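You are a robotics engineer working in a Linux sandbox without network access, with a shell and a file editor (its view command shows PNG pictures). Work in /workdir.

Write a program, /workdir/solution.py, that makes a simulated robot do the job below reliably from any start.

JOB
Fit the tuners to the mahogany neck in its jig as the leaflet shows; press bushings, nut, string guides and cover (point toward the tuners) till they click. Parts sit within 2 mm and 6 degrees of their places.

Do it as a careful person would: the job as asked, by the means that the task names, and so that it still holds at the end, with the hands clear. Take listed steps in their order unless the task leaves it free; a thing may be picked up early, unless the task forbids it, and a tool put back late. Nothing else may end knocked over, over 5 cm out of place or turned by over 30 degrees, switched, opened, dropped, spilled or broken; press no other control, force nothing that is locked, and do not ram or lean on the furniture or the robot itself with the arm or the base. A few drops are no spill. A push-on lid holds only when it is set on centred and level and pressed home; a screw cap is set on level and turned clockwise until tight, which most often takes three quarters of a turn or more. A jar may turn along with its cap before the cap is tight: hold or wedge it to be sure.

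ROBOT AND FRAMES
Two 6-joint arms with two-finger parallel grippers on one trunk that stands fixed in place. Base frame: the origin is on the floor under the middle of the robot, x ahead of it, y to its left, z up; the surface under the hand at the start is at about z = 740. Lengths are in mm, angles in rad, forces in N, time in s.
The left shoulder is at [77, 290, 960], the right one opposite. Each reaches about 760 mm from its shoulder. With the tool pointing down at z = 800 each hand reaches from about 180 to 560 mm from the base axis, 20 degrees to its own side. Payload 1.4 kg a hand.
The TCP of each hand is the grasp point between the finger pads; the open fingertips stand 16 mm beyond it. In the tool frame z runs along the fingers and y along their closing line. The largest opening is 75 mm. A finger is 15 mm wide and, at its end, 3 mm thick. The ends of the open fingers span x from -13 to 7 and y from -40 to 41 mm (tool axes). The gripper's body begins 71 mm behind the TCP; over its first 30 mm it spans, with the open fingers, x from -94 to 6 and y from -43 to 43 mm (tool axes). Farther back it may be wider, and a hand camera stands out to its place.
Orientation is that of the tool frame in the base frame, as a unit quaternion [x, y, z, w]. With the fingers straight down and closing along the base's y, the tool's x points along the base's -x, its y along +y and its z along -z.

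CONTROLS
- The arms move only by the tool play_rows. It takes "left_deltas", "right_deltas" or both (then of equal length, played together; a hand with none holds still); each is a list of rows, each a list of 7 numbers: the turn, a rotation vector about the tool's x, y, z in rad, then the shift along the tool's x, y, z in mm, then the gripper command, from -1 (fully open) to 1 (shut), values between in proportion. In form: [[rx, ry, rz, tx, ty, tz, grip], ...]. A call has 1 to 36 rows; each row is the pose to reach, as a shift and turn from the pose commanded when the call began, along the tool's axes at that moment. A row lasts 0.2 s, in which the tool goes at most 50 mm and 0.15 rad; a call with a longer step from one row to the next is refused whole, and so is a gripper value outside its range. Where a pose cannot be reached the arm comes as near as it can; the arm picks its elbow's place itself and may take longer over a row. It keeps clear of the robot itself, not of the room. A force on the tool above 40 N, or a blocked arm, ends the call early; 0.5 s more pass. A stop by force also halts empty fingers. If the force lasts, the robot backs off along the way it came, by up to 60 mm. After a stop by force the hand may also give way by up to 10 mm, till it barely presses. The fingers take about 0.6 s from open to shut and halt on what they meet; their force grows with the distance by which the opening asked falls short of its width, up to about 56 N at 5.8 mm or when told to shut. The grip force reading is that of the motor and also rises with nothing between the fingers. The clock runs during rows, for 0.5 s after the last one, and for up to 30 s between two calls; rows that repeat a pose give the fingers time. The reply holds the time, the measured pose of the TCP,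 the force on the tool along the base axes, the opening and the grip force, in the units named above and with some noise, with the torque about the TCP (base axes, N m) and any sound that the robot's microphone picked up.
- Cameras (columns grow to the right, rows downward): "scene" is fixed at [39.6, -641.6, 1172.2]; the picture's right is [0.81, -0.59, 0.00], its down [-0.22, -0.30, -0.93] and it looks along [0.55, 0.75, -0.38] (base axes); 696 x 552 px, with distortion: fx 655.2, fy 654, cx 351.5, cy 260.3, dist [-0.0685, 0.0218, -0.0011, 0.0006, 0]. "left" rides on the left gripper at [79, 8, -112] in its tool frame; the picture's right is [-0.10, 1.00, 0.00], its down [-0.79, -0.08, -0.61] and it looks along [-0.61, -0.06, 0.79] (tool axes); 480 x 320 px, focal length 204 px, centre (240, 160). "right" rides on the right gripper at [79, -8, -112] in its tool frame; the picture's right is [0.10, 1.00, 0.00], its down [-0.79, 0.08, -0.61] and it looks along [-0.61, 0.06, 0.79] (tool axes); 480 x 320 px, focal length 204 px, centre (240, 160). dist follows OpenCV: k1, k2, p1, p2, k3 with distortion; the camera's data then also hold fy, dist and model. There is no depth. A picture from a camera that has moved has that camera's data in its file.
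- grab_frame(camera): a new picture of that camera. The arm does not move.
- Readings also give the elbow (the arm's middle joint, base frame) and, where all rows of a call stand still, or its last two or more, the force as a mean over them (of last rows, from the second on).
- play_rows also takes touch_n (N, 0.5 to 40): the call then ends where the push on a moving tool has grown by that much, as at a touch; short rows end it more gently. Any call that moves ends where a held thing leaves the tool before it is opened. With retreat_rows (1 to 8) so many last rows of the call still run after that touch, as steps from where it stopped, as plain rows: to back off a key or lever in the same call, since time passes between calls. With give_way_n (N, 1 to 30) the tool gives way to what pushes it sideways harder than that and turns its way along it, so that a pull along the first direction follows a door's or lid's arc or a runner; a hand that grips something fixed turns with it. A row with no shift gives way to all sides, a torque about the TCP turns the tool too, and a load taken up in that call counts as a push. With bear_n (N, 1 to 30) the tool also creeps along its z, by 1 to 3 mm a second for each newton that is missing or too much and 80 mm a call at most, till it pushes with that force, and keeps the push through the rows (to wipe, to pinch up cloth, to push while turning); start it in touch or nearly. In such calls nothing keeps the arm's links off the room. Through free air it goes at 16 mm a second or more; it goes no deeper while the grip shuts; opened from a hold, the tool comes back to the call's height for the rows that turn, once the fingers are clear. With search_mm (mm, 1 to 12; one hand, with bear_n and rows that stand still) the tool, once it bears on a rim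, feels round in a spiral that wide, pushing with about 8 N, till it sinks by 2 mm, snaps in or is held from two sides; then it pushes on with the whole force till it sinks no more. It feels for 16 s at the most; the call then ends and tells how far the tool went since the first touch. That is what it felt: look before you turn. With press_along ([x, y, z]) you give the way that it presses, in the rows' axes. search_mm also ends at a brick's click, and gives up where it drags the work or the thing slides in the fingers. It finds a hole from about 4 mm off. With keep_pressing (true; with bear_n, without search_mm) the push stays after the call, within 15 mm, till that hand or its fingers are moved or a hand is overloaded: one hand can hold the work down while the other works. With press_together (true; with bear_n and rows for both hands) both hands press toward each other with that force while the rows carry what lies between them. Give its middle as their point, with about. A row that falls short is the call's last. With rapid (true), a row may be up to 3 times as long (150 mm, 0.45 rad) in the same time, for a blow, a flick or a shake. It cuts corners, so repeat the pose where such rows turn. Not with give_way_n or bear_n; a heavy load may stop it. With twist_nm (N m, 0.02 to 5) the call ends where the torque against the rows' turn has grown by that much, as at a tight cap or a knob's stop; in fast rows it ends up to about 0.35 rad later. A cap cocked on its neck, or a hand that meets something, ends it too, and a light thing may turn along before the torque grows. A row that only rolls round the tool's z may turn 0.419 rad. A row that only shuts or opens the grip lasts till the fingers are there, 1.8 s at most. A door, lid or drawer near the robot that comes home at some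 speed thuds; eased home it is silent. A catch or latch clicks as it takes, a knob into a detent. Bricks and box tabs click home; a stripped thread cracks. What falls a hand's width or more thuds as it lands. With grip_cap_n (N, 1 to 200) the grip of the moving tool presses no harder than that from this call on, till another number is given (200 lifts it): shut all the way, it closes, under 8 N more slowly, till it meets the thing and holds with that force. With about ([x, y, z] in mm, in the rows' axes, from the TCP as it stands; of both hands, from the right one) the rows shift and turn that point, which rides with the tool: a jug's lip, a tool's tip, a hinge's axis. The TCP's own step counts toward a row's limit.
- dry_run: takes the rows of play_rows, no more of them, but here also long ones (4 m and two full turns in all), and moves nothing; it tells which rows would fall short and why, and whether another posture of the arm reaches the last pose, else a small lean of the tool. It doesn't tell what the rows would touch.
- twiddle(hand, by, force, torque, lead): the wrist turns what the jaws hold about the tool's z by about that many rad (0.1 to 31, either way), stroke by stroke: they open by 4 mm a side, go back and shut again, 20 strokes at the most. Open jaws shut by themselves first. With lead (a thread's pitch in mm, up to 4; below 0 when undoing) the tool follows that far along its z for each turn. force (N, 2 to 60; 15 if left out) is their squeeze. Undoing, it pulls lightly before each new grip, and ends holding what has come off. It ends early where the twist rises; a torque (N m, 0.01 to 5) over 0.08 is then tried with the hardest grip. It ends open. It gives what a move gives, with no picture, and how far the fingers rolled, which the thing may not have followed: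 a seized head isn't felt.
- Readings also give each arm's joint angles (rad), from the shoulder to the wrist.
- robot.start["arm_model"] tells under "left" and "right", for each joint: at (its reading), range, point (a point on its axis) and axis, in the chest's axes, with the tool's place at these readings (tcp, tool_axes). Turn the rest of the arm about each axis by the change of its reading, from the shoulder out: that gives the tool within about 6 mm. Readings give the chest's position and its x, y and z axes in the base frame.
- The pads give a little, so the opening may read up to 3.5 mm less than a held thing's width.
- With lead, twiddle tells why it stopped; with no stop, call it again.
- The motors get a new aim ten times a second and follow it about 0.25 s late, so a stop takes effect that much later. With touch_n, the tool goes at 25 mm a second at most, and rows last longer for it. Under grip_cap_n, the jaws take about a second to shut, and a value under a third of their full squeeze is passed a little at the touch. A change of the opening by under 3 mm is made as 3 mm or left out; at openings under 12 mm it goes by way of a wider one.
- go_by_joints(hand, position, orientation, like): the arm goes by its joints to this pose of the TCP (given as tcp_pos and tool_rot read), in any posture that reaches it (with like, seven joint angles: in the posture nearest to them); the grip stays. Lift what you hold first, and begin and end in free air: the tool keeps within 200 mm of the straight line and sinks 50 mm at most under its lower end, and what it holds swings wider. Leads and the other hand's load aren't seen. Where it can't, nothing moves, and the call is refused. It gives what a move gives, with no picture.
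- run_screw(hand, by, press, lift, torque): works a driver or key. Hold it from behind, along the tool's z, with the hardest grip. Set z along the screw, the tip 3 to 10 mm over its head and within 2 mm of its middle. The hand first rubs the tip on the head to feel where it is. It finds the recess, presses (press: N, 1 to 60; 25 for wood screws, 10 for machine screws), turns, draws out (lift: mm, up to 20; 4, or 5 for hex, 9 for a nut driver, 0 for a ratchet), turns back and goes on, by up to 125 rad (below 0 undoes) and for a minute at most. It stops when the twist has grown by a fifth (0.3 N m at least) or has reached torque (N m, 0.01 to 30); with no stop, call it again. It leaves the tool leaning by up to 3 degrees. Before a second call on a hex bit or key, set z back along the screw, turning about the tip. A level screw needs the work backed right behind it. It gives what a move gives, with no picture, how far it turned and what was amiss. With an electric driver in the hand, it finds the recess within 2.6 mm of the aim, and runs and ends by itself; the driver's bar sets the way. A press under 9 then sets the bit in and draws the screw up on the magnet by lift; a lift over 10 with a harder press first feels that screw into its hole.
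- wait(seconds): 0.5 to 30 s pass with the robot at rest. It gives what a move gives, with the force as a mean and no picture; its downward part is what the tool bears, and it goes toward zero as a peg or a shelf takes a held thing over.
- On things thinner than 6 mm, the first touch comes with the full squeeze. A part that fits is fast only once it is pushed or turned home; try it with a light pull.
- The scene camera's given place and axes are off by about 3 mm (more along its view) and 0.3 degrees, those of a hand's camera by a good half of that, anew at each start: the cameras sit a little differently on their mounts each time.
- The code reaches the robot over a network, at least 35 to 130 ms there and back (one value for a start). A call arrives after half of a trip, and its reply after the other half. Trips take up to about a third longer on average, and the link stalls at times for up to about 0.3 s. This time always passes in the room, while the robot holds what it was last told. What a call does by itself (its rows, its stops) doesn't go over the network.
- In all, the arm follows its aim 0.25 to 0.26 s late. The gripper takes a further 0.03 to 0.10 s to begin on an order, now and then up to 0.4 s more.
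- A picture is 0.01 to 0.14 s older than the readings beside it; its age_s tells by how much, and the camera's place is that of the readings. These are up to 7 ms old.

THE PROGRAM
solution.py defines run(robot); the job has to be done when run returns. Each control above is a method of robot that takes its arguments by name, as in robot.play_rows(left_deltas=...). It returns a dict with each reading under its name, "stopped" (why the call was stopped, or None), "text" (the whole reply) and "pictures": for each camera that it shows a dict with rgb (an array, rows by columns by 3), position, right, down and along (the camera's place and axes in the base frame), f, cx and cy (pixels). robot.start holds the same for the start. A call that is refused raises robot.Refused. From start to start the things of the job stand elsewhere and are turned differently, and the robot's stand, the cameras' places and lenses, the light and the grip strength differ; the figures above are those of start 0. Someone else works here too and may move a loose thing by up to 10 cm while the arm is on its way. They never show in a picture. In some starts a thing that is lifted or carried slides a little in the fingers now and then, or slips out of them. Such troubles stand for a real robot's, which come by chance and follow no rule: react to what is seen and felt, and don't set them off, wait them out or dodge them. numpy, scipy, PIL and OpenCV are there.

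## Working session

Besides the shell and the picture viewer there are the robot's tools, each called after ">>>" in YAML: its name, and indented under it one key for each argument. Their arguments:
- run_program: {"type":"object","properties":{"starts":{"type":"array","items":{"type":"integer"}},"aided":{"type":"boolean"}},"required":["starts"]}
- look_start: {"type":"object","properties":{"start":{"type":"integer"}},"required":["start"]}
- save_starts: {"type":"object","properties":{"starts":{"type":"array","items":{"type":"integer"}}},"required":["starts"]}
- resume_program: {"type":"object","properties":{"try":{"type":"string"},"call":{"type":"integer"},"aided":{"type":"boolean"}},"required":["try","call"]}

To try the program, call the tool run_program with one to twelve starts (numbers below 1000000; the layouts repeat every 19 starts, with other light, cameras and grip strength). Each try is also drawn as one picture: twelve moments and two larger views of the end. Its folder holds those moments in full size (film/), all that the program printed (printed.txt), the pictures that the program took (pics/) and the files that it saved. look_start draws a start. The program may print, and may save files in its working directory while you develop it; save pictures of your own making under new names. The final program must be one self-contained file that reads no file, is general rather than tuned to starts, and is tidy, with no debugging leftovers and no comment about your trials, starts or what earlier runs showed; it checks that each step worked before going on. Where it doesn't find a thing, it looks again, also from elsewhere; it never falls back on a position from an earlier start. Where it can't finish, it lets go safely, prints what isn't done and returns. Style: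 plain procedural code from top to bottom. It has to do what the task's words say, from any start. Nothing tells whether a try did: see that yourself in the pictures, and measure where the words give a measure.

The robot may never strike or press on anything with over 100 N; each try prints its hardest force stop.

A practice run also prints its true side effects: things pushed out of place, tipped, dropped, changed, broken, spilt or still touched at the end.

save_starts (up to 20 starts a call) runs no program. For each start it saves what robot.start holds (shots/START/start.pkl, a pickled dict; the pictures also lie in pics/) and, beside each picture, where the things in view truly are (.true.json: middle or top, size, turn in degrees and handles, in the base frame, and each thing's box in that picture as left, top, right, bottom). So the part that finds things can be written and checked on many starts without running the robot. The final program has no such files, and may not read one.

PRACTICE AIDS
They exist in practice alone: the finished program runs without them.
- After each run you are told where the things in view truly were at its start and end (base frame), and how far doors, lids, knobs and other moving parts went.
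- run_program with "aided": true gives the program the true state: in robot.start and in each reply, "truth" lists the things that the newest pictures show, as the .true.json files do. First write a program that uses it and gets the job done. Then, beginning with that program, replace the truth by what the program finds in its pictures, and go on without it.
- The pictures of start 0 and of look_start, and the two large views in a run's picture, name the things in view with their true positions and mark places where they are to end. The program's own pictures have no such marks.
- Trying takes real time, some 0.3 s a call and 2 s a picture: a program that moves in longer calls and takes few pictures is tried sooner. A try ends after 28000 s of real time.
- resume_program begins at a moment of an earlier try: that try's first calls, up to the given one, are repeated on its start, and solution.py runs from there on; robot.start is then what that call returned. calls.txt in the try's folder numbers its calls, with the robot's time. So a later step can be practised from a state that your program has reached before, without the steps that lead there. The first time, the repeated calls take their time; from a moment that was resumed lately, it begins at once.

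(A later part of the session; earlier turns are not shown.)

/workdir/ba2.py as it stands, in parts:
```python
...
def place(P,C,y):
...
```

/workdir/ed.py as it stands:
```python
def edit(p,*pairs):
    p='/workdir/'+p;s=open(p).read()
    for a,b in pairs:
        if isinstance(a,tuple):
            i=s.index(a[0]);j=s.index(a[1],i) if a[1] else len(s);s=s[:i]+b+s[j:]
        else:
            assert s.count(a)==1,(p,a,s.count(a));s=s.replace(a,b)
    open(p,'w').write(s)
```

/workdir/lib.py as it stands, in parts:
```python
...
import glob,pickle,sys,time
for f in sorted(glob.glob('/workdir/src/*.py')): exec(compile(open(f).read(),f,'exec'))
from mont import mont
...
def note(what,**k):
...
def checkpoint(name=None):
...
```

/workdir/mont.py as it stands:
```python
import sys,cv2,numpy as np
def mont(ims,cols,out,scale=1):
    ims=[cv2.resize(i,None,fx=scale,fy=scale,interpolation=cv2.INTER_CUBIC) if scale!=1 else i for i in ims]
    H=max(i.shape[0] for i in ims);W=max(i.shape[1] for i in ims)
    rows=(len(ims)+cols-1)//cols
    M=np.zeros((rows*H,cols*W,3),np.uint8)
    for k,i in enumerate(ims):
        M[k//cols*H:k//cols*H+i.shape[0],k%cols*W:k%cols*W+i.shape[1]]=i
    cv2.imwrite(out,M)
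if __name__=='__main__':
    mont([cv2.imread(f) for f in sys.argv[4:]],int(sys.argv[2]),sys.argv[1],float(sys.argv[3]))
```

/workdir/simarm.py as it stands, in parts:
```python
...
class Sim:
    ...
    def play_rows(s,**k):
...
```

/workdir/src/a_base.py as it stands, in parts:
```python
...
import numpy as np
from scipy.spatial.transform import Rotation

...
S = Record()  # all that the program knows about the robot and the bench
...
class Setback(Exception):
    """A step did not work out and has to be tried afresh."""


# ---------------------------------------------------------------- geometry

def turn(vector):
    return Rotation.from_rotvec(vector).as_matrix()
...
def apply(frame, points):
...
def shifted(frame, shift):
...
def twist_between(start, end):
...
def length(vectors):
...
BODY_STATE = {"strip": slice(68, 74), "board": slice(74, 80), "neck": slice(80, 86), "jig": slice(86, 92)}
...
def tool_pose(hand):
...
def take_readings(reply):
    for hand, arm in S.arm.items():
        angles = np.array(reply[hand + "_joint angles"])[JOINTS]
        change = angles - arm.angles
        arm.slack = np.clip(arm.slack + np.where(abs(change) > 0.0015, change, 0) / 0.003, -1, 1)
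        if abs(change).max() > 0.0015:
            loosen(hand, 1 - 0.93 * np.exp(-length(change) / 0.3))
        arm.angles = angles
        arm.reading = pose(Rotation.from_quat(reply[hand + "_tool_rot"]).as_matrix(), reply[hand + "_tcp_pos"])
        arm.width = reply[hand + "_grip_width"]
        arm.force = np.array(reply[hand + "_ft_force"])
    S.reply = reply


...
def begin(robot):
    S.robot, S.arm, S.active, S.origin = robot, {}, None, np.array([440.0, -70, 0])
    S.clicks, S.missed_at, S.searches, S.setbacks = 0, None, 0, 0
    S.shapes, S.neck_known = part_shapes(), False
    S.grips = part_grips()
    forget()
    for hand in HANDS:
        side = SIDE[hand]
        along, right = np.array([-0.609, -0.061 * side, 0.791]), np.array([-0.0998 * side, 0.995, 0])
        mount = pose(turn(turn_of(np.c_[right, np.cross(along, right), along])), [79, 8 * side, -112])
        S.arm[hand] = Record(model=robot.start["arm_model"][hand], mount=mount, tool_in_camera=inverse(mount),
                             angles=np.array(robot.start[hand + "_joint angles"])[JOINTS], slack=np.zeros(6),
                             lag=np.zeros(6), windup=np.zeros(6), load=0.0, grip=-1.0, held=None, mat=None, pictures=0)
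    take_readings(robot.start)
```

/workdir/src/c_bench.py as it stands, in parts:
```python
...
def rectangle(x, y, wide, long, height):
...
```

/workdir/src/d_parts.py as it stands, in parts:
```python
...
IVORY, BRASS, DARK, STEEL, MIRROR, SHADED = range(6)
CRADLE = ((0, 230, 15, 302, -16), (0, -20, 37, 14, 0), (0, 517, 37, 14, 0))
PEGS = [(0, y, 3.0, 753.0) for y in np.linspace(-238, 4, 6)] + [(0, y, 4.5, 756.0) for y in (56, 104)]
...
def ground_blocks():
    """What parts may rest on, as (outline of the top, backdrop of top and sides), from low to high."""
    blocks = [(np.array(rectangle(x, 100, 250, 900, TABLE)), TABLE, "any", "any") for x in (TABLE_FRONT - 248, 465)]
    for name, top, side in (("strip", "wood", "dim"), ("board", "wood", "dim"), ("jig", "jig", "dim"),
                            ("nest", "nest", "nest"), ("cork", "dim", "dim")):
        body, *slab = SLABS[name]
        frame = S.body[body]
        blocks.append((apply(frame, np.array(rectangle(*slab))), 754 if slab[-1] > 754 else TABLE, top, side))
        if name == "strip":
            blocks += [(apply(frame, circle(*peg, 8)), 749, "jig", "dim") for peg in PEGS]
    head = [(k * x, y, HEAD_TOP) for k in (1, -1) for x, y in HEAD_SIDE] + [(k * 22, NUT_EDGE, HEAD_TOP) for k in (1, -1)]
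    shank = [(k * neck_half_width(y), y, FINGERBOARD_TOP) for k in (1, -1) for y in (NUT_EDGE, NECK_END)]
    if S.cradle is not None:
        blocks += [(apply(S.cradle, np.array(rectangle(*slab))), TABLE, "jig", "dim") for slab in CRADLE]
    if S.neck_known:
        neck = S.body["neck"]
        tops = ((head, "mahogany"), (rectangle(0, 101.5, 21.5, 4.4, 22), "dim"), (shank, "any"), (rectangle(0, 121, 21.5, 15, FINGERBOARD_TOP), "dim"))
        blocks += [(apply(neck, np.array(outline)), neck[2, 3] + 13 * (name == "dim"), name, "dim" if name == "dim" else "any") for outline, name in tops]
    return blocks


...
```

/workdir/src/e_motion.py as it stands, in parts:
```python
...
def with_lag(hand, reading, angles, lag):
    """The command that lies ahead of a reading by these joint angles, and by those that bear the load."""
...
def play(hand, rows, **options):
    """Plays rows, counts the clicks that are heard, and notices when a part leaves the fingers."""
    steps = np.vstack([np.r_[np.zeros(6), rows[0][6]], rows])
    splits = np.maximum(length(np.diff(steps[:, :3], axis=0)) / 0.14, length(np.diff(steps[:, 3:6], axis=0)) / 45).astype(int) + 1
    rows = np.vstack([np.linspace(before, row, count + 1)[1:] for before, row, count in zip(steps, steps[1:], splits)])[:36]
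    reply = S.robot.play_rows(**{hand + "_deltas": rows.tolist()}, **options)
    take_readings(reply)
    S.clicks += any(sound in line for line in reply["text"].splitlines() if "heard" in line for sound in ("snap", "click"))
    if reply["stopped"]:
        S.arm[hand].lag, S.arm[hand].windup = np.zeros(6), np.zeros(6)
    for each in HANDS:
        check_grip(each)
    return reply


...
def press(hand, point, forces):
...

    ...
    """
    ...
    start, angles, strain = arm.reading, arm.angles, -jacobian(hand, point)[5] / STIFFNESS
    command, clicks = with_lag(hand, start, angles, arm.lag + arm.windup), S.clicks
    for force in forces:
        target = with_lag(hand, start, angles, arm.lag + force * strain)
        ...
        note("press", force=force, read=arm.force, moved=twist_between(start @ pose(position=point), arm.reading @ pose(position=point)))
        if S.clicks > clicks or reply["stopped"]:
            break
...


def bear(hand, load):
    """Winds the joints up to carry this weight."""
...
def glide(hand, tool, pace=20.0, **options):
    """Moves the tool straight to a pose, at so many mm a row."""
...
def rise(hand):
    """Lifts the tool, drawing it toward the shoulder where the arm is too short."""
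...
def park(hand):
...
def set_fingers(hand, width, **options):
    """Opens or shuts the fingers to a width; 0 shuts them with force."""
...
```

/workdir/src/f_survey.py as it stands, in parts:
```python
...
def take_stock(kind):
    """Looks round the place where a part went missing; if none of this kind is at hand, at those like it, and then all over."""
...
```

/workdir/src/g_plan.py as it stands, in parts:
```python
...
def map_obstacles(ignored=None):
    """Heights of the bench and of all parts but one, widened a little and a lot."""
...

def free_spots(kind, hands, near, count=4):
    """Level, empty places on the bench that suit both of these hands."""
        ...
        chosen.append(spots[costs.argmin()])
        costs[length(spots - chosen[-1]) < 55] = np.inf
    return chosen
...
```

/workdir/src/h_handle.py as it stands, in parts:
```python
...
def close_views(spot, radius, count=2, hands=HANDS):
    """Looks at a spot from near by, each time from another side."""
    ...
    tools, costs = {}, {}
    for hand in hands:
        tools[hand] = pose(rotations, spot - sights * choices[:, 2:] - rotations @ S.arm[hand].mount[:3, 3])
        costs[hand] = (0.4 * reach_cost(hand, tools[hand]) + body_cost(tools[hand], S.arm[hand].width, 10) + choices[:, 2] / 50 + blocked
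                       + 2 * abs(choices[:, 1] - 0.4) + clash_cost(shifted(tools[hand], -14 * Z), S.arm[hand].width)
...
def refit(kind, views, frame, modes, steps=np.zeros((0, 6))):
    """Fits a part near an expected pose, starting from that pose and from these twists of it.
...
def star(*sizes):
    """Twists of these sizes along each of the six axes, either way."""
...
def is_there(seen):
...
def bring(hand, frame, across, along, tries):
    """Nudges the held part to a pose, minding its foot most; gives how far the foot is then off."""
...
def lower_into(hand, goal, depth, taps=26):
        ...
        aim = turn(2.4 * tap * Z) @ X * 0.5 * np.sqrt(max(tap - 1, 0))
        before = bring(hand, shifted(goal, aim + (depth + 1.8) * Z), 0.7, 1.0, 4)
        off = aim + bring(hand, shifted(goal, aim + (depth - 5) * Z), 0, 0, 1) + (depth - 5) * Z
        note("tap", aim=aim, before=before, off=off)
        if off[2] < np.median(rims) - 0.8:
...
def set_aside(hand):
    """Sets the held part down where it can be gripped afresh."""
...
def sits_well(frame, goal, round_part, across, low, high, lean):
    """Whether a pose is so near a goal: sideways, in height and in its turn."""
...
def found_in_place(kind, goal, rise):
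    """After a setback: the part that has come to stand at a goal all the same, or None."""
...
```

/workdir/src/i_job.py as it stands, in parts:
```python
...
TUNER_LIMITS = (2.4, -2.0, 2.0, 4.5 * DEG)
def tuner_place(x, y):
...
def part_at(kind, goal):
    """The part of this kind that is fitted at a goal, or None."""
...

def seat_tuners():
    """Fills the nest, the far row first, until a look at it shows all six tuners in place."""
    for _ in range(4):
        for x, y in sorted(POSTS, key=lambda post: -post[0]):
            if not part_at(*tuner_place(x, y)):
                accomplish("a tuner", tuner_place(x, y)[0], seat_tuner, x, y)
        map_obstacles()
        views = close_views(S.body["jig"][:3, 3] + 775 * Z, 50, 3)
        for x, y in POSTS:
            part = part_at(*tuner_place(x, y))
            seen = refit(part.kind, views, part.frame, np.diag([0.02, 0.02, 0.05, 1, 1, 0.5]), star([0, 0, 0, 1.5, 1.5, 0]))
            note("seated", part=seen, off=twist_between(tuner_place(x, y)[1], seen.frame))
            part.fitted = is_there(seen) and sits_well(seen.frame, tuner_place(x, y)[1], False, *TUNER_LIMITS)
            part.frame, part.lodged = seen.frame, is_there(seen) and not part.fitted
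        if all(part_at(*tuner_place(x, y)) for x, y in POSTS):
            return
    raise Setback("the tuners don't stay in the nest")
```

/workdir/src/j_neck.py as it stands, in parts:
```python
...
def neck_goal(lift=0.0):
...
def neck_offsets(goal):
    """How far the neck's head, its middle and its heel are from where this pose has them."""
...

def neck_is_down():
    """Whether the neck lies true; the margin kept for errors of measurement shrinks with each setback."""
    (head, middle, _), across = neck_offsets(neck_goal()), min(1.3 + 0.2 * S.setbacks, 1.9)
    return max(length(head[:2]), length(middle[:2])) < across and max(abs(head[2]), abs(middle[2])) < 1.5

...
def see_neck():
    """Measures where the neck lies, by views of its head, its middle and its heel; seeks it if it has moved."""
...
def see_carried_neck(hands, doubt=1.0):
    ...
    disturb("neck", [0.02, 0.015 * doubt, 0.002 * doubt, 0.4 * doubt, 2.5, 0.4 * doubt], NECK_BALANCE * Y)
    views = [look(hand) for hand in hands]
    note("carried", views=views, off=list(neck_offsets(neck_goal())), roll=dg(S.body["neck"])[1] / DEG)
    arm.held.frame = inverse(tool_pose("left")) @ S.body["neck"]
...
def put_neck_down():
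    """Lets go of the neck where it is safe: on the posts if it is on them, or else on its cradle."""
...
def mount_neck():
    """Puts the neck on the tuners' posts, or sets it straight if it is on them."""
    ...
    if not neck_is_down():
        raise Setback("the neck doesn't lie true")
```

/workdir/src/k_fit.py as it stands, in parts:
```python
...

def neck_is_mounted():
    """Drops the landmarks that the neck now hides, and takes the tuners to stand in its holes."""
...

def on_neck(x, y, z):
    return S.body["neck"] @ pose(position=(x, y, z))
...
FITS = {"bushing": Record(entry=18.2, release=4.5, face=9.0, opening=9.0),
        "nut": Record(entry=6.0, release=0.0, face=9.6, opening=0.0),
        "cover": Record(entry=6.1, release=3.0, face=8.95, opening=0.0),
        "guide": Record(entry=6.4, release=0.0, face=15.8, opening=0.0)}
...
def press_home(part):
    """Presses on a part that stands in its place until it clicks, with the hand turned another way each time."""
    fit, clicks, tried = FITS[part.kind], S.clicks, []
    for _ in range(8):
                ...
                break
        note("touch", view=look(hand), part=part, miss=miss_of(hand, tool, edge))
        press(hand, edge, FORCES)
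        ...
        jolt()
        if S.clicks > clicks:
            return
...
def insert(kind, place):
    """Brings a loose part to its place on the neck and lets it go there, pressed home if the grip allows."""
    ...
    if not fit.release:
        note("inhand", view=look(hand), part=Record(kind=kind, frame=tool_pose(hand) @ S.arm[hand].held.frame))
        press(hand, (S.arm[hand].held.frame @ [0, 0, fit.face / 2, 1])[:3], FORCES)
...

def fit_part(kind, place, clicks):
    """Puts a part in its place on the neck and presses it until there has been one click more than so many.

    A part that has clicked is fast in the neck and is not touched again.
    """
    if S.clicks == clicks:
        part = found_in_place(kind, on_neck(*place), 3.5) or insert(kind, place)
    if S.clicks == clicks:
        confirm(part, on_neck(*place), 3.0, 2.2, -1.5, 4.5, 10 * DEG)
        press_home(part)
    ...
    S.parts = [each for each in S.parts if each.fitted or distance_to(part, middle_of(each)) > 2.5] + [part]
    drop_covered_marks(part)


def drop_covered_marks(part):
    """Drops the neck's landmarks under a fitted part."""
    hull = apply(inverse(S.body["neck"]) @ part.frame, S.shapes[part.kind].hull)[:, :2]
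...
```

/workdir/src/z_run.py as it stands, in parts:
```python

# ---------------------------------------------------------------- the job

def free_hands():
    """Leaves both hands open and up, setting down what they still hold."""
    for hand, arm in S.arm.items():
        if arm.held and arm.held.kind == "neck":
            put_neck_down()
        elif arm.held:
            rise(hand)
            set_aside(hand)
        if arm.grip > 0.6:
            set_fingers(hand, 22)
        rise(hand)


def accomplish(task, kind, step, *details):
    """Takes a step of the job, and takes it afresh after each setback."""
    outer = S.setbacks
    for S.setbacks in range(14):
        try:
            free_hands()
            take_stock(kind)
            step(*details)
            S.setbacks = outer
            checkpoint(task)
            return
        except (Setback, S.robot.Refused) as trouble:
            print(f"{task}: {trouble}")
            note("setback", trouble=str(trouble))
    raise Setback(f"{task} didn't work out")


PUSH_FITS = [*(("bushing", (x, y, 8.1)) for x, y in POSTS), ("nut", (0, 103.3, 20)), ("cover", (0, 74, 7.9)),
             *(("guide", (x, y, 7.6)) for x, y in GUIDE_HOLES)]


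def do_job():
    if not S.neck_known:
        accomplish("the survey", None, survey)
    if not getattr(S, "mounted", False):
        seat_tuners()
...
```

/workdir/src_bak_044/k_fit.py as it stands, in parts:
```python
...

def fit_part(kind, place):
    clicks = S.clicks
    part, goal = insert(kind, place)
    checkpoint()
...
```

```bash
cd /workdir && sed -n 80,140p lib.py; cat mk.py rec.py
```

```text
        with open('notes.pkls','ab') as o: pickle.dump(e,o)
    def f(x):
        if isinstance(x,np.ndarray) and x.shape==(6,): return str(np.r_[x[:3]/DEG,x[3:]].round(1))
        if isinstance(x,Record) and hasattr(x,'kind'): return '<%s %s t%.0f c%.2f e%.2f>'%(x.kind,x.frame[:3,3].round(1),tilt(x),getattr(x,'colour',0),getattr(x,'edges',0))
        if isinstance(x,Record) and hasattr(x,'matches'): return 'm%d/%d'%(x.matches,x.neck_matches)
        if isinstance(x,Record): return ' '.join(f'{a}={f(b)}' for a,b in vars(x).items() if not (isinstance(b,np.ndarray) and b.ndim>1))
        if isinstance(x,list): return ','.join(map(f,x))
        if isinstance(x,float): return '%.2f'%x
        if isinstance(x,np.ndarray): return str(x.round(1))
        return str(x)
    with open('log.txt','a') as o: print(S.robot.n,what,*[f'{a}={f(b)}' for a,b in k.items()],file=o)
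def checkpoint(name=None):
    d={k:v for k,v in vars(S).items() if k not in('robot','shapes','grips','obstacles','ground','footing','reply')}
    pickle.dump(d,open(f'ck_{S.robot.n}.pkl','wb'));note('checkpoint',name=name)
def restore(robot,path):
    S.missed_at=None;S.searches=0;S.clicks=0;S.neck_known=True;S.setbacks=0
    vars(S).update(pickle.load(open(path,'rb')));S.robot=robot;robot.n=int(path.split('_')[-1][:-4]);S.shapes=part_shapes();S.grips=part_grips();S.reply=robot.start
    if len(S.state)==86:
        S.state=np.r_[S.state,np.zeros(6)];P=np.eye(92)*1e-10;P[:86,:86]=S.spread;S.spread=P;S.body['jig']=np.eye(4);S.marks[S.marks[:,16]<0,16]=3
    for a in S.arm.values(): a.load=getattr(a,'load',0.);a.windup=getattr(a,'windup',np.zeros(6))
    for p in S.parts: p.failed=getattr(p,'failed',[]);p.tries=getattr(p,'tries',0);p.lodged=getattr(p,'lodged',False);p.inspected=getattr(p,'inspected',False);p.edges=getattr(p,'edges',1.)
    map_obstacles()
def savelog(): pickle.dump(dict(log=[],origin=S.origin,cradle=getattr(S,'cradle',None)),open('notes.pkl','wb'))
class Refused(Exception): pass
def entries(run,keep=lambda e:True):
    import os
    d='/workdir/runs/'+run if os.path.isdir('/workdir/runs/'+run) else glob.glob(f'/workdir/runs/{run}*')[0]
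    f=open(d+'/notes.pkls','rb');S.shapes=getattr(S,'shapes',None) or part_shapes()
    while True:
        try: e=pickle.load(f)
        except EOFError: return
        if not keep(e): continue
        for v in e.get('views',[e['view']] if 'view' in e else []): v.rgb=cv2.imdecode(v.rgb,-1);v.mask=cv2.imdecode(v.mask,-1)
        yield e
def tru(name,zmin=770):
    r=[]
    for t in S.robot.truth or []:
        p=[v for k,v in t.items() if k.startswith(('middle','centre','center','pos'))]
        if name in t['name'] and p and p[0][2]>zmin: r.append([round(a) for a in p[0]])
    return r
def trf(name,zmin=770): return str([(t['centre'],t.get('tilt'),t.get('foot_top_z')) for t in S.robot.truth or [] if name in t['name'] and t['centre'][2]>zmin])
def presstest(hand,tip,forces,name,eye=None,part=None):
    arm=S.arm[hand]
    start, angles, strain = arm.reading, arm.angles, -jacobian(hand, tip)[5] / STIFFNESS
    command = with_lag(hand, start, angles, arm.lag);c=S.clicks
    for force in forces:
        target = with_lag(hand, start, angles, arm.lag + force * strain)
        reply = play(hand, rows_for(hand, command, straight(command, target, 6) + [target] * 2))
        command=target
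        note("ptest",view=look(eye) if eye else snap(hand),part=part,force=force,read=arm.force,moved=twist_between(start @ pose(position=tip), arm.reading @ pose(position=tip)),tr=trf(name))
        if S.clicks>c or reply["stopped"]: break
    if not reply["stopped"]: play(hand, rows_for(hand, command, straight(command, start, 10)))
    arm.lag=np.zeros(6)
    note("ptest",view=look(eye) if eye else snap(hand),part=part,tr=trf(name))
# mk.py CHECKPOINT|- 'body' : writes an experiment as solution.py
import sys,textwrap
ck=sys.argv[1];body=sys.stdin.read()
open('/workdir/solution.py','w').write('''import os;os.environ['OMP_NUM_THREADS']='1';os.environ['OPENBLAS_NUM_THREADS']='1'
import sys;sys.path.insert(0,'/workdir')
from lib import *
from rec import Tape,DevStop
def run(robot):
    robot=Tape(robot);t0=time.time()
    try:
        %s
%s
    except (Setback,DevStop) as e: print('STOP',repr(e))
    finally: savelog();print(robot.n,'%%.0fs'%%(time.time()-t0))
'''%("begin(robot)" if ck=='-' else "restore(robot,'/workdir/runs/%s.pkl')"%ck,textwrap.indent(body,' '*8)))
# development: a stand-in for the robot that counts calls and keeps the truth
class DevStop(BaseException): pass
class Tape:
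    def __init__(s,robot):
        s.r=robot;s.start=robot.start;s.Refused=robot.Refused;s.n=0;s.made=0;s.limit=3000;s.truth=robot.start.get('truth')
    def __getattr__(s,name):
        f=getattr(s.r,name)
        def g(**k):
            s.n+=1;s.made+=1
            if s.made>s.limit: raise DevStop
            r=f(**k)
            if r.get('truth'): s.truth=r['truth']
            x=[l for l in r['text'].split('\n') if l and not l.startswith(('left_','right_','chest','time_s','left joints','right joints','head pan','truth','pictures'))]
            x=[l for l in x if not (l.startswith('stops so far'))]
            if name not in('grab_frame',) and x and 'every row is in reach' not in x[0]:
                with open('log.txt','a') as o: print(s.n,'  >>',name,' | '.join(x)[:400],file=o)
            return r
        return g
```

```bash
cd /workdir && grep -n "S.robot\.\|take_readings" src/*.py; grep -h ">>" runs/047_start*/log.txt | grep -v dry_run | sed 's/^[0-9]* *//; s/[0-9.]\+/N/g' | cut -c1-150 | sort | uniq -c | sort -rn | head -20
```

```text
src/a_base.py:184:def take_readings(reply):
src/a_base.py:217:    take_readings(robot.start)
src/b_views.py:95:    arm, picture = S.arm[hand], S.robot.grab_frame(camera=hand)["pictures"][hand]
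src/e_motion.py:56:    reply = S.robot.play_rows(**{hand + "_deltas": rows.tolist()}, **options)
src/e_motion.py:57:    take_readings(reply)
src/e_motion.py:275:    reply = S.robot.dry_run(**{hand + "_deltas": rows_for(hand, start, [*way, *readings])})
src/z_run.py:29:        except (Setback, S.robot.Refused) as trouble:
     24 >> play_rows left hand out of reach, approached as far as the arm can: row N (row N: the arm would meet the robot's body; short by N mm and N rad)
     19 >> play_rows heard: snap
     11 >> play_rows right hand out of reach, approached as far as the arm can: row N (row N: the arm would meet the robot's body; short by N mm and N rad)
      4 >> play_rows stopped in row N (left hand): the arm was blocked (hand on something outside); the commanded pose is now the measured one
      1 >> play_rows stopped in row N (right hand): the force on the tool passed its limit at N N (the readings are from after the stop); the commanded pose i
      1 >> play_rows heard: pop
```

```bash
cd /workdir && sed -n 92,100p src/b_views.py && python - <<'E'
from ed import edit
edit('src/a_base.py',('def take_readings(reply):','''def call(control, **arguments):
    """Uses one of the robot's controls, and counts the parts that are heard to click in and to pop out."""
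    reply = getattr(S.robot, control)(**arguments)
    heard = " ".join(line for line in reply["text"].splitlines() if "heard" in line)
    S.clicks += ("snap" in heard or "click" in heard) - ("pop" in heard)
    return reply


def take_readings(reply):'''),("    S.reply = reply\n",""))
edit('src/b_views.py',('S.robot.grab_frame(camera=hand)','call("grab_frame", camera=hand)'))
edit('src/e_motion.py',('S.robot.play_rows(**{','call("play_rows", **{'),('S.robot.dry_run(**{','call("dry_run", **{'),
('''    S.clicks += any(sound in line for line in reply["text"].splitlines() if "heard" in line for sound in ("snap", "click"))\n''',''),
('"""Plays rows, counts the clicks that are heard, and notices','"""Plays rows, and notices'))
edit('src/d_parts.py',('''        blocks += [(apply(S.cradle, np.array(rectangle(*slab))), TABLE, "jig", "dim") for slab in CRADLE]''','''        blocks += [(apply(S.cradle, np.array(rectangle(*slab))), TABLE, top, "dim") for *slab, top in CRADLE]'''),
('CRADLE = ((0, 230, 15, 302, -16), (0, -20, 37, 14, 0), (0, 517, 37, 14, 0))','CRADLE = ((0, 230, 15, 302, -16, "jig"), (0, -20, 37, 14, 0, "any"), (0, 517, 37, 14, 0, "any"))'))
edit('src/g_plan.py',("near, count=4):","near, count=5):"),("costs[length(spots - chosen[-1]) < 55] = np.inf","costs[length((spots - chosen[-1]) / [45, 130, 100]) < 1] = np.inf"))
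edit('src/k_fit.py',('''def fit_part(kind, place, clicks):
    """Puts a part in its place on the neck and presses it until there has been one click more than so many.
''','''def fit_part(kind, place):
    """Puts a part in its place on the neck and presses it until it clicks.
'''),('''    if S.clicks == clicks:
        part = found_in_place(kind, on_neck(*place), 3.5) or insert(kind, place)
    if S.clicks == clicks:
''','''    if S.clicks < 1:
        part = found_in_place(kind, on_neck(*place), 3.5) or insert(kind, place)
    if S.clicks < 1:
'''),("    drop_covered_marks(part)\n\n\n","    drop_covered_marks(part)\n    S.clicks = 0\n\n\n"),
("fit, clicks, tried = FITS[part.kind], S.clicks, []","fit, tried = FITS[part.kind], []"),("if S.clicks > clicks:","if S.clicks > 0:"),
(('def neck_is_mounted','def on_neck'),'''def note_neck_in_place():
    """Drops the landmarks that the neck now hides, and takes the tuners to stand in its holes."""
    S.marks = S.marks[(S.marks[:, 16] != list(BODY_STATE).index("jig")) | (S.marks[:, 2] <= 760)]
    for part in S.parts:
        if part.fitted:
            x, y = min(POSTS, key=lambda post: length(part.frame[:2, 3] - post))
            part.frame[:2, 3] = on_neck(x, y, 0)[:2, 3]
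    S.clicks = 0


'''))
edit('src/e_motion.py',("    command, clicks = with_lag(hand, start, angles, arm.lag + arm.windup), S.clicks\n","    command = with_lag(hand, start, angles, arm.lag + arm.windup)\n"),("if S.clicks > clicks or","if S.clicks > 0 or"))
open('src/z_run.py','w').write('''

# ---------------------------------------------------------------- the job

def free_hands():
    """Leaves both hands open and up, setting down what they still hold."""
    for hand, arm in S.arm.items():
        if arm.held and arm.held.kind == "neck":
            put_neck_down()
        elif arm.held:
            rise(hand)
            set_aside(hand)
        if arm.load:
            bear(hand, 0.0)
        if arm.grip > 0.6:
            set_fingers(hand, 22)
        rise(hand)


def accomplish(task, kind, step, *details):
    """Takes a step of the job, which needs a loose part of this kind, and takes it afresh after each setback."""
    outer = S.setbacks
    for S.setbacks in range(14):
        try:
            free_hands()
            take_stock(kind)
            step(*details)
            S.setbacks = outer
            checkpoint(task)
            return
        except (Setback, S.robot.Refused) as trouble:
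            print(f"{task}: {trouble}")
            note("setback", trouble=str(trouble))
    raise Setback(f"{task} didn't work out")


def check_neck():
    """Sets the neck straight again if the pressing has shifted it."""
    see_neck()
    note("final", off=list(neck_offsets(neck_goal())))
    if not neck_is_down(1.8):
        mount_neck()


def withdraw():
    """Takes the hands away from the work; what can't be set down in good order is lowered until it touches."""
    for hand, arm in S.arm.items():
        try:
            free_hands()
        except (Setback, S.robot.Refused):
            pass
        try:
            if arm.held:
                arm.held, arm.load = None, 0.0
                glide(hand, shifted(tool_pose(hand), (TABLE + 10 - tool_pose(hand)[2, 3]) * Z), 5, touch_n=6)
                set_fingers(hand, arm.width + 12)
            park(hand)
        except (Setback, S.robot.Refused) as trouble:
            print(f"The {hand} hand stays where it is: {trouble}")


# The steps in the leaflet's order: name, kind of loose part, function, and the function's arguments.
STEPS = [("finding the things", None, survey), ("the tuners", None, seat_tuners), ("the neck", None, mount_neck),
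         *((f"bushing {k + 1}", "bushing", fit_part, "bushing", (x, y, 8.1)) for k, (x, y) in enumerate(POSTS)),
         ("the nut", "nut", fit_part, "nut", (0, 103.3, 20)), ("the cover", "cover", fit_part, "cover", (0, 74, 7.9)),
         *((f"string guide {k + 1}", "guide", fit_part, "guide", (x, y, 7.6)) for k, (x, y) in enumerate(GUIDE_HOLES)),
         ("the last check of the neck", None, check_neck)]


def run(robot):
    begin(robot)
    work()


def work():
    done = S.done
    try:
        for step in STEPS[done:]:
            S.done = done + 1
            accomplish(*step)
            done += 1
        print("All parts are fitted.")
    except Setback:
        print("Not done:", ", ".join(step[0] for step in STEPS[done:]))
    withdraw()
''')
edit('src/j_neck.py',('''def neck_is_down():
    """Whether the neck lies true; the margin kept for errors of measurement shrinks with each setback."""
    (head, middle, _), across = neck_offsets(neck_goal()), min(1.3 + 0.2 * S.setbacks, 1.9)
''','''def neck_is_down(across=1.3):
    """Whether the neck lies true; the margin kept for errors of measurement shrinks with each setback."""
    (head, middle, _), across = neck_offsets(neck_goal()), min(across + 0.2 * S.setbacks, 1.9)
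'''),('''        raise Setback("the neck doesn't lie true")
''','''        raise Setback("the neck doesn't lie true")
    note_neck_in_place()
'''))
edit('src/a_base.py',("    S.shapes, S.neck_known","    S.done = 0  # dev\n    S.shapes, S.neck_known"))
s=open('rec.py').read().replace("if name not in('grab_frame',) and x and","if name=='grab_frame': x=[l for l in x if 'heard' in l]\n            if x and").replace('limit=3000','limit=4500');open('rec.py','w').write(s)
E
grep -n "S.reply" src/*.py
```

```text
def snap(hand):
    """A picture from a hand's camera, with colours as log ratios against the green mat."""
    arm, picture = S.arm[hand], S.robot.grab_frame(camera=hand)["pictures"][hand]
    given = pose(turn(turn_of(np.c_[picture["right"], picture["down"], picture["along"]])), picture["position"])
    arm.pictures += 1
    arm.mount = twisted(arm.mount, twist_between(arm.mount, inverse(arm.reading) @ given) / arm.pictures)
    arm.reading = given @ inverse(arm.mount)
    rgb = picture["rgb"].astype(np.float32)
```

```bash
cd /workdir && python - <<'E'
from ed import edit
edit('src/z_run.py',(('def work():',None),'''def work():
    try:
        for step in STEPS[S.done:]:
            accomplish(*step)
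            S.done += 1
            checkpoint(step[0])
        print("All parts are fitted.")
    except Defeat:
        print("Not done:", ", ".join(step[0] for step in STEPS[S.done:]))
    withdraw()
'''),("            checkpoint(task)\n",""),('raise Setback(f"{task} didn\'t work out")','raise Defeat'))
edit('src/a_base.py',("    S.done = 0  # dev\n",""),("S.clicks, S.missed_at, S.searches, S.setbacks = 0, None, 0, 0","S.done, S.clicks, S.missed_at, S.searches, S.setbacks = 0, 0, None, 0, 0"),
('''tried afresh."""
''','''tried afresh."""


class Defeat(Exception):
    """A step did not work out however often it was tried."""
'''))
edit('src/i_job.py',(('def seat_tuners():',None),'''def seat_tuners():
    """Fills the nest, the far row first, and then looks whether all six tuners are still in place."""
    for x, y in sorted(POSTS, key=lambda post: -post[0]):
        if not part_at(*tuner_place(x, y)):
            accomplish("a tuner", tuner_place(x, y)[0], seat_tuner, x, y)
            checkpoint("a tuner")
    map_obstacles()
    views = close_views(S.body["jig"][:3, 3] + 775 * Z, 50, 3)
    for x, y in POSTS:
        part = part_at(*tuner_place(x, y))
        seen = refit(part.kind, views, part.frame, np.diag([0.02, 0.02, 0.05, 1, 1, 0.5]), star([0, 0, 0, 1.5, 1.5, 0]))
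        note("seated", part=seen, off=twist_between(tuner_place(x, y)[1], seen.frame))
        part.fitted = is_there(seen) and sits_well(seen.frame, tuner_place(x, y)[1], False, *TUNER_LIMITS)
        part.frame, part.lodged = seen.frame, is_there(seen) and not part.fitted
    if not all(part_at(*tuner_place(x, y)) for x, y in POSTS):
        raise Setback("a tuner has left its place")
'''))
s=open('lib.py').read().replace("S.neck_known=True;S.setbacks=0","S.neck_known=True;S.setbacks=0;S.done=1");open('lib.py','w').write(s)
E
cat > build.py <<'E'
# builds the self-contained solution.py from src/
import glob,re,ast,sys
text=''.join(open(f).read() for f in sorted(glob.glob('/workdir/src/*.py')))
text=text.replace("def run(robot):\n    begin(robot)\n    work()\n\n\ndef work():\n","def run(robot):\n    begin(robot)\n").replace("STEPS[S.done:]:\n            accomplish","STEPS:\n            accomplish")
lines=text.split('\n');drop=set()
for n in ast.walk(ast.parse(text)):
    if isinstance(n,ast.Expr) and isinstance(n.value,ast.Call) and getattr(n.value.func,'id','') in('note','checkpoint'):
        if re.search(r'\blook\(',ast.unparse(n)): print('side effect in note:',ast.unparse(n)[:90])
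        drop|=set(range(n.lineno-1,n.end_lineno))
text='\n'.join(l for i,l in enumerate(lines) if i not in drop)
text=re.sub(r'\n{4,}','\n\n\n',text)
tree=ast.parse(text)
for f in ast.walk(tree):
    if isinstance(f,ast.FunctionDef):
        st={n.id for n in ast.walk(f) if isinstance(n,ast.Name) and isinstance(n.ctx,ast.Store)};ld={n.id for n in ast.walk(f) if isinstance(n,ast.Name) and isinstance(n.ctx,ast.Load)}
        if st-ld-{'_'}: print('unused in',f.name,st-ld-{'_'})
        if {a.arg for a in f.args.args}-ld: print('unused arg',f.name,{a.arg for a in f.args.args}-ld)
used={n.id for n in ast.walk(tree) if isinstance(n,ast.Name) and isinstance(n.ctx,ast.Load)}
top={n.name for n in tree.body if isinstance(n,(ast.FunctionDef,ast.ClassDef))}|{t.id for n in tree.body if isinstance(n,ast.Assign) for g in n.targets for t in ast.walk(g) if isinstance(t,ast.Name)}
print('unused top:',top-used-{'run'})
import builtins
defined=top|{n.id for n in ast.walk(tree) if isinstance(n,ast.Name) and isinstance(n.ctx,ast.Store)}|{a.arg for n in ast.walk(tree) if isinstance(n,ast.arguments) for a in n.args+[x for x in (n.vararg,n.kwarg) if x]}|{n.name for n in ast.walk(tree) if isinstance(n,(ast.FunctionDef,ast.ExceptHandler))}|set(dir(builtins))|{'np','cv2','Rotation'}
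print('undefined:',used-defined)
open(sys.argv[1] if len(sys.argv)>1 else '/workdir/solution.py','w').write(text);print(text.count('\n'),'lines')
E
python build.py /tmp/sol.py
```

```text
side effect in note: note('touch', view=look(hand), part=part, miss=miss_of(hand, tool, edge))
side effect in note: note('inhand', view=look(hand), part=Record(kind=kind, frame=tool_pose(hand) @ S.arm[hand]
unused in lower_into {'before'}
unused in see_carried_neck {'views'}
unused top: set()
undefined: set()
2489 lines
```

```bash
cd /workdir && python - <<'E'
from ed import edit
edit('src/k_fit.py',('note("touch", view=look(hand), part=part,','note("touch", part=part,'),('note("inhand", view=look(hand), part=','note("inhand", part='))
edit('src/h_handle.py',("        before = bring(hand, shifted(goal, aim + (depth + 1.8) * Z), 0.7, 1.0, 4)\n","        bring(hand, shifted(goal, aim + (depth + 1.8) * Z), 0.7, 1.0, 4)\n"),("aim=aim, before=before,","aim=aim,"))
edit('src/j_neck.py',("    views = [look(hand) for hand in hands]\n    note(\"carried\", views=views,","    for hand in hands:\n        look(hand)\n    note(\"carried\", views=[S.seen[hand] for hand in hands],"))
E
cat >> lib.py <<'E'
_look=look
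def look(hand):
    v=_look(hand);S.seen={**getattr(S,'seen',{}),hand:v};return v
E
sed -i "s/'footing','reply')/'footing','reply','seen')/" lib.py
python build.py /tmp/sol.py; cp -r src src_bak_051
python mk.py - <<'E'
work()
E
```

```text
unused top: set()
undefined: set()
2490 lines
```

>>> run_program:
  starts: [0,9,2,3]
  aided: true

```text
start 0: the program ran to its end; ended at 2807 s after 2364 calls; force stops 0; side effects: none; picture: runs/051_start0/film.png
truly, at the start (base frame, mm): mahogany neck middle [605.0, 210.0, 777.0], turned -89.0 degrees; bass side tuner middle [390.0, -178.0, 767.0], turned -9.0 degrees; bass side tuner middle [501.0, -172.0, 767.0], turned 24.0 degrees; bass side tuner middle [565.0, -140.0, 767.0], turned -104.0 degrees; treble side tuner middle [362.0, -264.0, 767.0], turned -27.0 degrees; treble side tuner middle [474.0, -252.0, 767.0], turned -153.0 degrees; treble side tuner middle [578.0, -270.0, 767.0], turned 39.0 degrees; tuner bushing middle [352.0, 190.0, 753.0], turned 86.0 degrees; tuner bushing middle [398.0, 351.0, 744.0], turned 168.0 degrees; tuner bushing middle [396.0, -75.0, 744.0], turned -90.0 degrees; tuner bushing middle [382.0, 43.0, 753.0], turned 158.0 degrees; tuner bushing middle [392.0, 246.0, 746.0], turned 94.0 degrees; tuner bushing middle [375.0, -12.0, 753.0], turned -56.0 degrees; bone nut middle [395.0, 410.0, 742.0], turned 178.0 degrees; truss rod cover middle [332.0, 259.0, 751.0], turned 0.0 degrees; string guide middle [317.0, 328.0, 744.0], turned 25.0 degrees
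truly, at the end (base frame, mm): mahogany neck middle [493.0, 221.0, 783.0], turned -90.0 degrees; bass side tuner middle [528.0, 20.0, 777.0], turned -90.0 degrees; bass side tuner middle [528.0, -20.0, 777.0], turned -90.0 degrees; treble side tuner middle [456.0, -19.0, 777.0], turned 90.0 degrees; treble side tuner middle [456.0, -60.0, 777.0], turned 90.0 degrees; treble side tuner middle [457.0, 21.0, 777.0], turned 89.0 degrees; tuner bushing middle [471.0, -17.0, 783.0], turned -16.0 degrees; tuner bushing middle [471.0, 23.0, 783.0], turned 126.0 degrees; tuner bushing middle [513.0, -17.0, 783.0], turned -176.0 degrees; tuner bushing middle [513.0, 23.0, 783.0], turned 44.0 degrees; tuner bushing middle [471.0, -57.0, 783.0], turned -123.0 degrees; bone nut middle [493.0, 87.0, 795.0], turned -90.0 degrees; truss rod cover middle [493.0, 56.0, 783.0], turned -90.0 degrees; string guide middle [474.0, 53.0, 786.0], turned -170.0 degrees; string guide middle [512.0, 53.0, 786.0], turned 121.0 degrees; fittings board middle [361.0, 169.0, 748.0], turned -90.0 degrees
the neck: the neck doesn't lie true
the nut: the nut won't go into its place
the cover: the cover won't go into its place
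the cover: the cover isn't where it was
string guide 1: the guide isn't where it was
string guide 1: the guide isn't where it was
the last check of the neck: the neck doesn't lie true
All parts are fitted.
2364 1846s

start 9: the program ran to its end; ended at 3224 s after 2519 calls; force stops 0; side effects: none; picture: runs/051_start9/film.png
truly, at the start (base frame, mm): mahogany neck middle [661.0, 160.0, 777.0], turned -90.0 degrees; bass side tuner middle [462.0, -184.0, 767.0], turned 70.0 degrees; bass side tuner middle [542.0, -220.0, 767.0], turned -95.0 degrees; bass side tuner middle [638.0, -207.0, 767.0], turned -46.0 degrees; treble side tuner middle [459.0, -293.0, 767.0], turned -35.0 degrees; treble side tuner middle [555.0, -276.0, 767.0], turned -175.0 degrees; treble side tuner middle [626.0, -357.0, 762.0], turned -155.0 degrees; tuner bushing middle [418.0, 195.0, 753.0], turned 150.0 degrees; tuner bushing middle [406.0, 226.0, 754.0], turned 86.0 degrees; tuner bushing middle [409.0, 115.0, 753.0], turned 93.0 degrees; tuner bushing middle [435.0, -25.0, 753.0], turned 5.0 degrees; tuner bushing middle [394.0, -24.0, 753.0], turned -77.0 degrees; tuner bushing middle [398.0, -80.0, 753.0], turned 77.0 degrees; bone nut middle [387.0, 370.0, 751.0], turned -179.0 degrees; truss rod cover middle [441.0, 280.0, 751.0], turned 140.0 degrees; string guide middle [449.0, 164.0, 748.0], turned 16.0 degrees
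truly, at the end (base frame, mm): mahogany neck middle [661.0, 160.0, 777.0], turned -90.0 degrees; bass side tuner middle [519.0, -184.0, 762.0], turned -61.0 degrees; bass side tuner middle [578.0, -109.0, 777.0], turned -88.0 degrees; bass side tuner middle [578.0, -69.0, 777.0], turned -88.0 degrees; treble side tuner middle [459.0, -293.0, 767.0], turned -35.0 degrees; treble side tuner middle [555.0, -276.0, 767.0], turned -175.0 degrees; treble side tuner middle [626.0, -357.0, 762.0], turned -155.0 degrees; tuner bushing middle [418.0, 195.0, 753.0], turned 150.0 degrees; tuner bushing middle [406.0, 226.0, 754.0], turned 86.0 degrees; tuner bushing middle [409.0, 115.0, 753.0], turned 93.0 degrees; tuner bushing middle [435.0, -25.0, 753.0], turned 5.0 degrees; tuner bushing middle [394.0, -24.0, 753.0], turned -77.0 degrees; tuner bushing middle [398.0, -80.0, 753.0], turned 77.0 degrees; bone nut middle [387.0, 370.0, 751.0], turned -179.0 degrees; truss rod cover middle [441.0, 280.0, 751.0], turned 140.0 degrees; string guide middle [449.0, 164.0, 748.0], turned 16.0 degrees
a tuner: the far tuner isn't in the fingers as it should be
a tuner: the far tuner won't go into its place
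a tuner: the far tuner isn't where it was
a tuner: no loose far tuner is in sight
a tuner: no loose far tuner is in sight
a tuner: the far tuner isn't where it was
a tuner: no loose far tuner is in sight
a tuner: no loose far tuner is in sight
a tuner: no loose far tuner is in sight
a tuner: no loose far tuner is in sight
a tuner: the far tuner isn't where it was
a tuner: no loose far tuner is in sight
a tuner: no loose far tuner is in sight
a tuner: no loose far tuner is in sight
a tuner: no loose far tuner is in sight
a tuner: no loose far tuner is in sight
a tuner: no loose far tuner is in sight
Not done: the tuners, the neck, bushing 1, bushing 2, bushing 3, bushing 4, bushing 5, bushing 6, the nut, the cover, string guide 1, string guide 2, the last check of the neck
2519 2080s

start 2: the program ran to its end; ended at 1190 s after 970 calls; force stops 1, the hardest at 40 N; side effects: none; picture: runs/051_start2/film.png
truly, at the start (base frame, mm): mahogany neck middle [483.0, 54.0, 777.0], turned -89.0 degrees; bass side tuner middle [189.0, -406.0, 761.0], turned 96.0 degrees; bass side tuner middle [268.0, -287.0, 767.0], turned -23.0 degrees; bass side tuner middle [509.0, -311.0, 758.0], turned -26.0 degrees; treble side tuner middle [252.0, -386.0, 767.0], turned -178.0 degrees; treble side tuner middle [345.0, -394.0, 767.0], turned 90.0 degrees; treble side tuner middle [463.0, -431.0, 767.0], turned -159.0 degrees; tuner bushing middle [246.0, 16.0, 744.0], turned -74.0 degrees; tuner bushing middle [247.0, -118.0, 744.0], turned 151.0 degrees; tuner bushing middle [229.0, 106.0, 753.0], turned 141.0 degrees; tuner bushing middle [182.0, -117.0, 746.0], turned 107.0 degrees; tuner bushing middle [212.0, -167.0, 753.0], turned -90.0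 degrees; tuner bushing middle [179.0, -181.0, 744.0], turned -90.0 degrees; bone nut middle [214.0, 244.0, 751.0], turned 86.0 degrees; truss rod cover middle [176.0, 192.0, 746.0], turned -119.0 degrees; string guide middle [243.0, 180.0, 744.0], turned 127.0 degrees
truly, at the end (base frame, mm): mahogany neck middle [483.0, 54.0, 777.0], turned -89.0 degrees; bass side tuner middle [391.0, -227.0, 758.0], turned -99.0 degrees; bass side tuner middle [372.0, -119.0, 758.0], turned 24.0 degrees; bass side tuner middle [383.0, -160.0, 758.0], turned -43.0 degrees; treble side tuner middle [252.0, -386.0, 767.0], turned -178.0 degrees; treble side tuner middle [345.0, -394.0, 767.0], turned 90.0 degrees; treble side tuner middle [463.0, -431.0, 767.0], turned -159.0 degrees; tuner bushing middle [246.0, 16.0, 744.0], turned -74.0 degrees; tuner bushing middle [244.0, -118.0, 744.0], turned 150.0 degrees; tuner bushing middle [229.0, 106.0, 753.0], turned 141.0 degrees; tuner bushing middle [182.0, -117.0, 746.0], turned 107.0 degrees; tuner bushing middle [212.0, -167.0, 753.0], turned -90.0 degrees; tuner bushing middle [179.0, -181.0, 744.0], turned -90.0 degrees; string guide middle [243.0, 180.0, 744.0], turned 127.0 degrees; string guide middle [244.0, 64.0, 744.0], turned -90.0 degrees; tuner board middle [345.0, -355.0, 744.0], turned -90.0 degrees
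a tuner: the far tuner isn't where it was
a tuner: the far tuner won't go into its place
a tuner: the far tuner doesn't sit in its place
a tuner: the far tuner doesn't sit in its place
a tuner: the far tuner isn't in the fingers as it should be
a tuner: the far tuner doesn't sit in its place
a tuner: the far tuner isn't where it was
a tuner: the far tuner isn't where it was
a tuner: the far tuner isn't where it was
a tuner: the far tuner isn't in the fingers as it should be
a tuner: the far tuner isn't where it was
a tuner: the far tuner isn't where it was
a tuner: the far tuner isn't in the fingers as it should be
a tuner: the far tuner isn't in the fingers as it should be
Not done: the tuners, the neck, bushing 1, bushing 2, bushing 3, bushing 4, bushing 5, bushing 6, the nut, the cover, string guide 1, string guide 2, the last check of the neck
970 830s

start 3: the program ran to its end; ended at 2260 s after 1889 calls; force stops 1, the hardest at 40 N; side effects: none; picture: runs/051_start3/film.png
truly, at the start (base frame, mm): mahogany neck middle [564.0, 230.0, 777.0], turned -92.0 degrees; bass side tuner middle [321.0, -118.0, 761.0], turned 115.0 degrees; bass side tuner middle [505.0, -292.0, 767.0], turned -173.0 degrees; bass side tuner middle [578.0, -176.0, 768.0], turned 123.0 degrees; treble side tuner middle [386.0, -302.0, 762.0], turned -169.0 degrees; treble side tuner middle [445.0, -244.0, 767.0], turned 90.0 degrees; treble side tuner middle [580.0, -239.0, 767.0], turned 118.0 degrees; tuner bushing middle [328.0, -53.0, 753.0], turned -88.0 degrees; tuner bushing middle [264.0, 269.0, 744.0], turned 118.0 degrees; tuner bushing middle [332.0, 79.0, 753.0], turned -94.0 degrees; tuner bushing middle [279.0, 186.0, 744.0], turned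 -88.0 degrees; tuner bushing middle [342.0, -13.0, 746.0], turned 180.0 degrees; tuner bushing middle [278.0, 77.0, 744.0], turned -38.0 degrees; bone nut middle [305.0, 326.0, 751.0], turned -147.0 degrees; truss rod cover middle [305.0, 366.0, 754.0], turned -85.0 degrees; string guide middle [320.0, 409.0, 753.0], turned -165.0 degrees
truly, at the end (base frame, mm): mahogany neck middle [441.0, 221.0, 783.0], turned -90.0 degrees; bone nut middle [316.0, 303.0, 751.0], turned -51.0 degrees; truss rod cover middle [310.0, 366.0, 754.0], turned -85.0 degrees; string guide middle [324.0, 409.0, 753.0], turned -178.0 degrees; fittings board middle [315.0, 170.0, 748.0], turned -90.0 degrees; neck jig middle [442.0, 222.0, 755.0], turned -90.0 degrees; tuner board middle [445.0, -205.0, 744.0], turned -90.0 degrees
the neck: the neck doesn't lie true
the neck: the neck doesn't lie true
bushing 6: the bushing isn't in the fingers as it should be
bushing 6: the bushing isn't in the fingers as it should be
the nut: the nut can't be brought to its place in this grip
the nut: the nut can't be brought to its place in this grip
the nut: the nut can't be brought to its place in this grip
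the nut: the nut can't be brought to its place in this grip
the nut: the nut can't be brought to its place in this grip
the nut: the nut can't be brought to its place in this grip
the nut: the nut can't be brought to its place in this grip
the nut: the nut can't be brought to its place in this grip
the nut: the nut can't be brought to its place in this grip
the nut: the nut can't be brought to its place in this grip
the nut: the nut can't be brought to its place in this grip
the nut: the nut can't be brought to its place in this grip
the nut: the nut can't be brought to its place in this grip
the nut: the nut can't be brought to its place in this grip
Not done: the nut, the cover, string guide 1, string guide 2, the last check of the neck
1889 1500s
```

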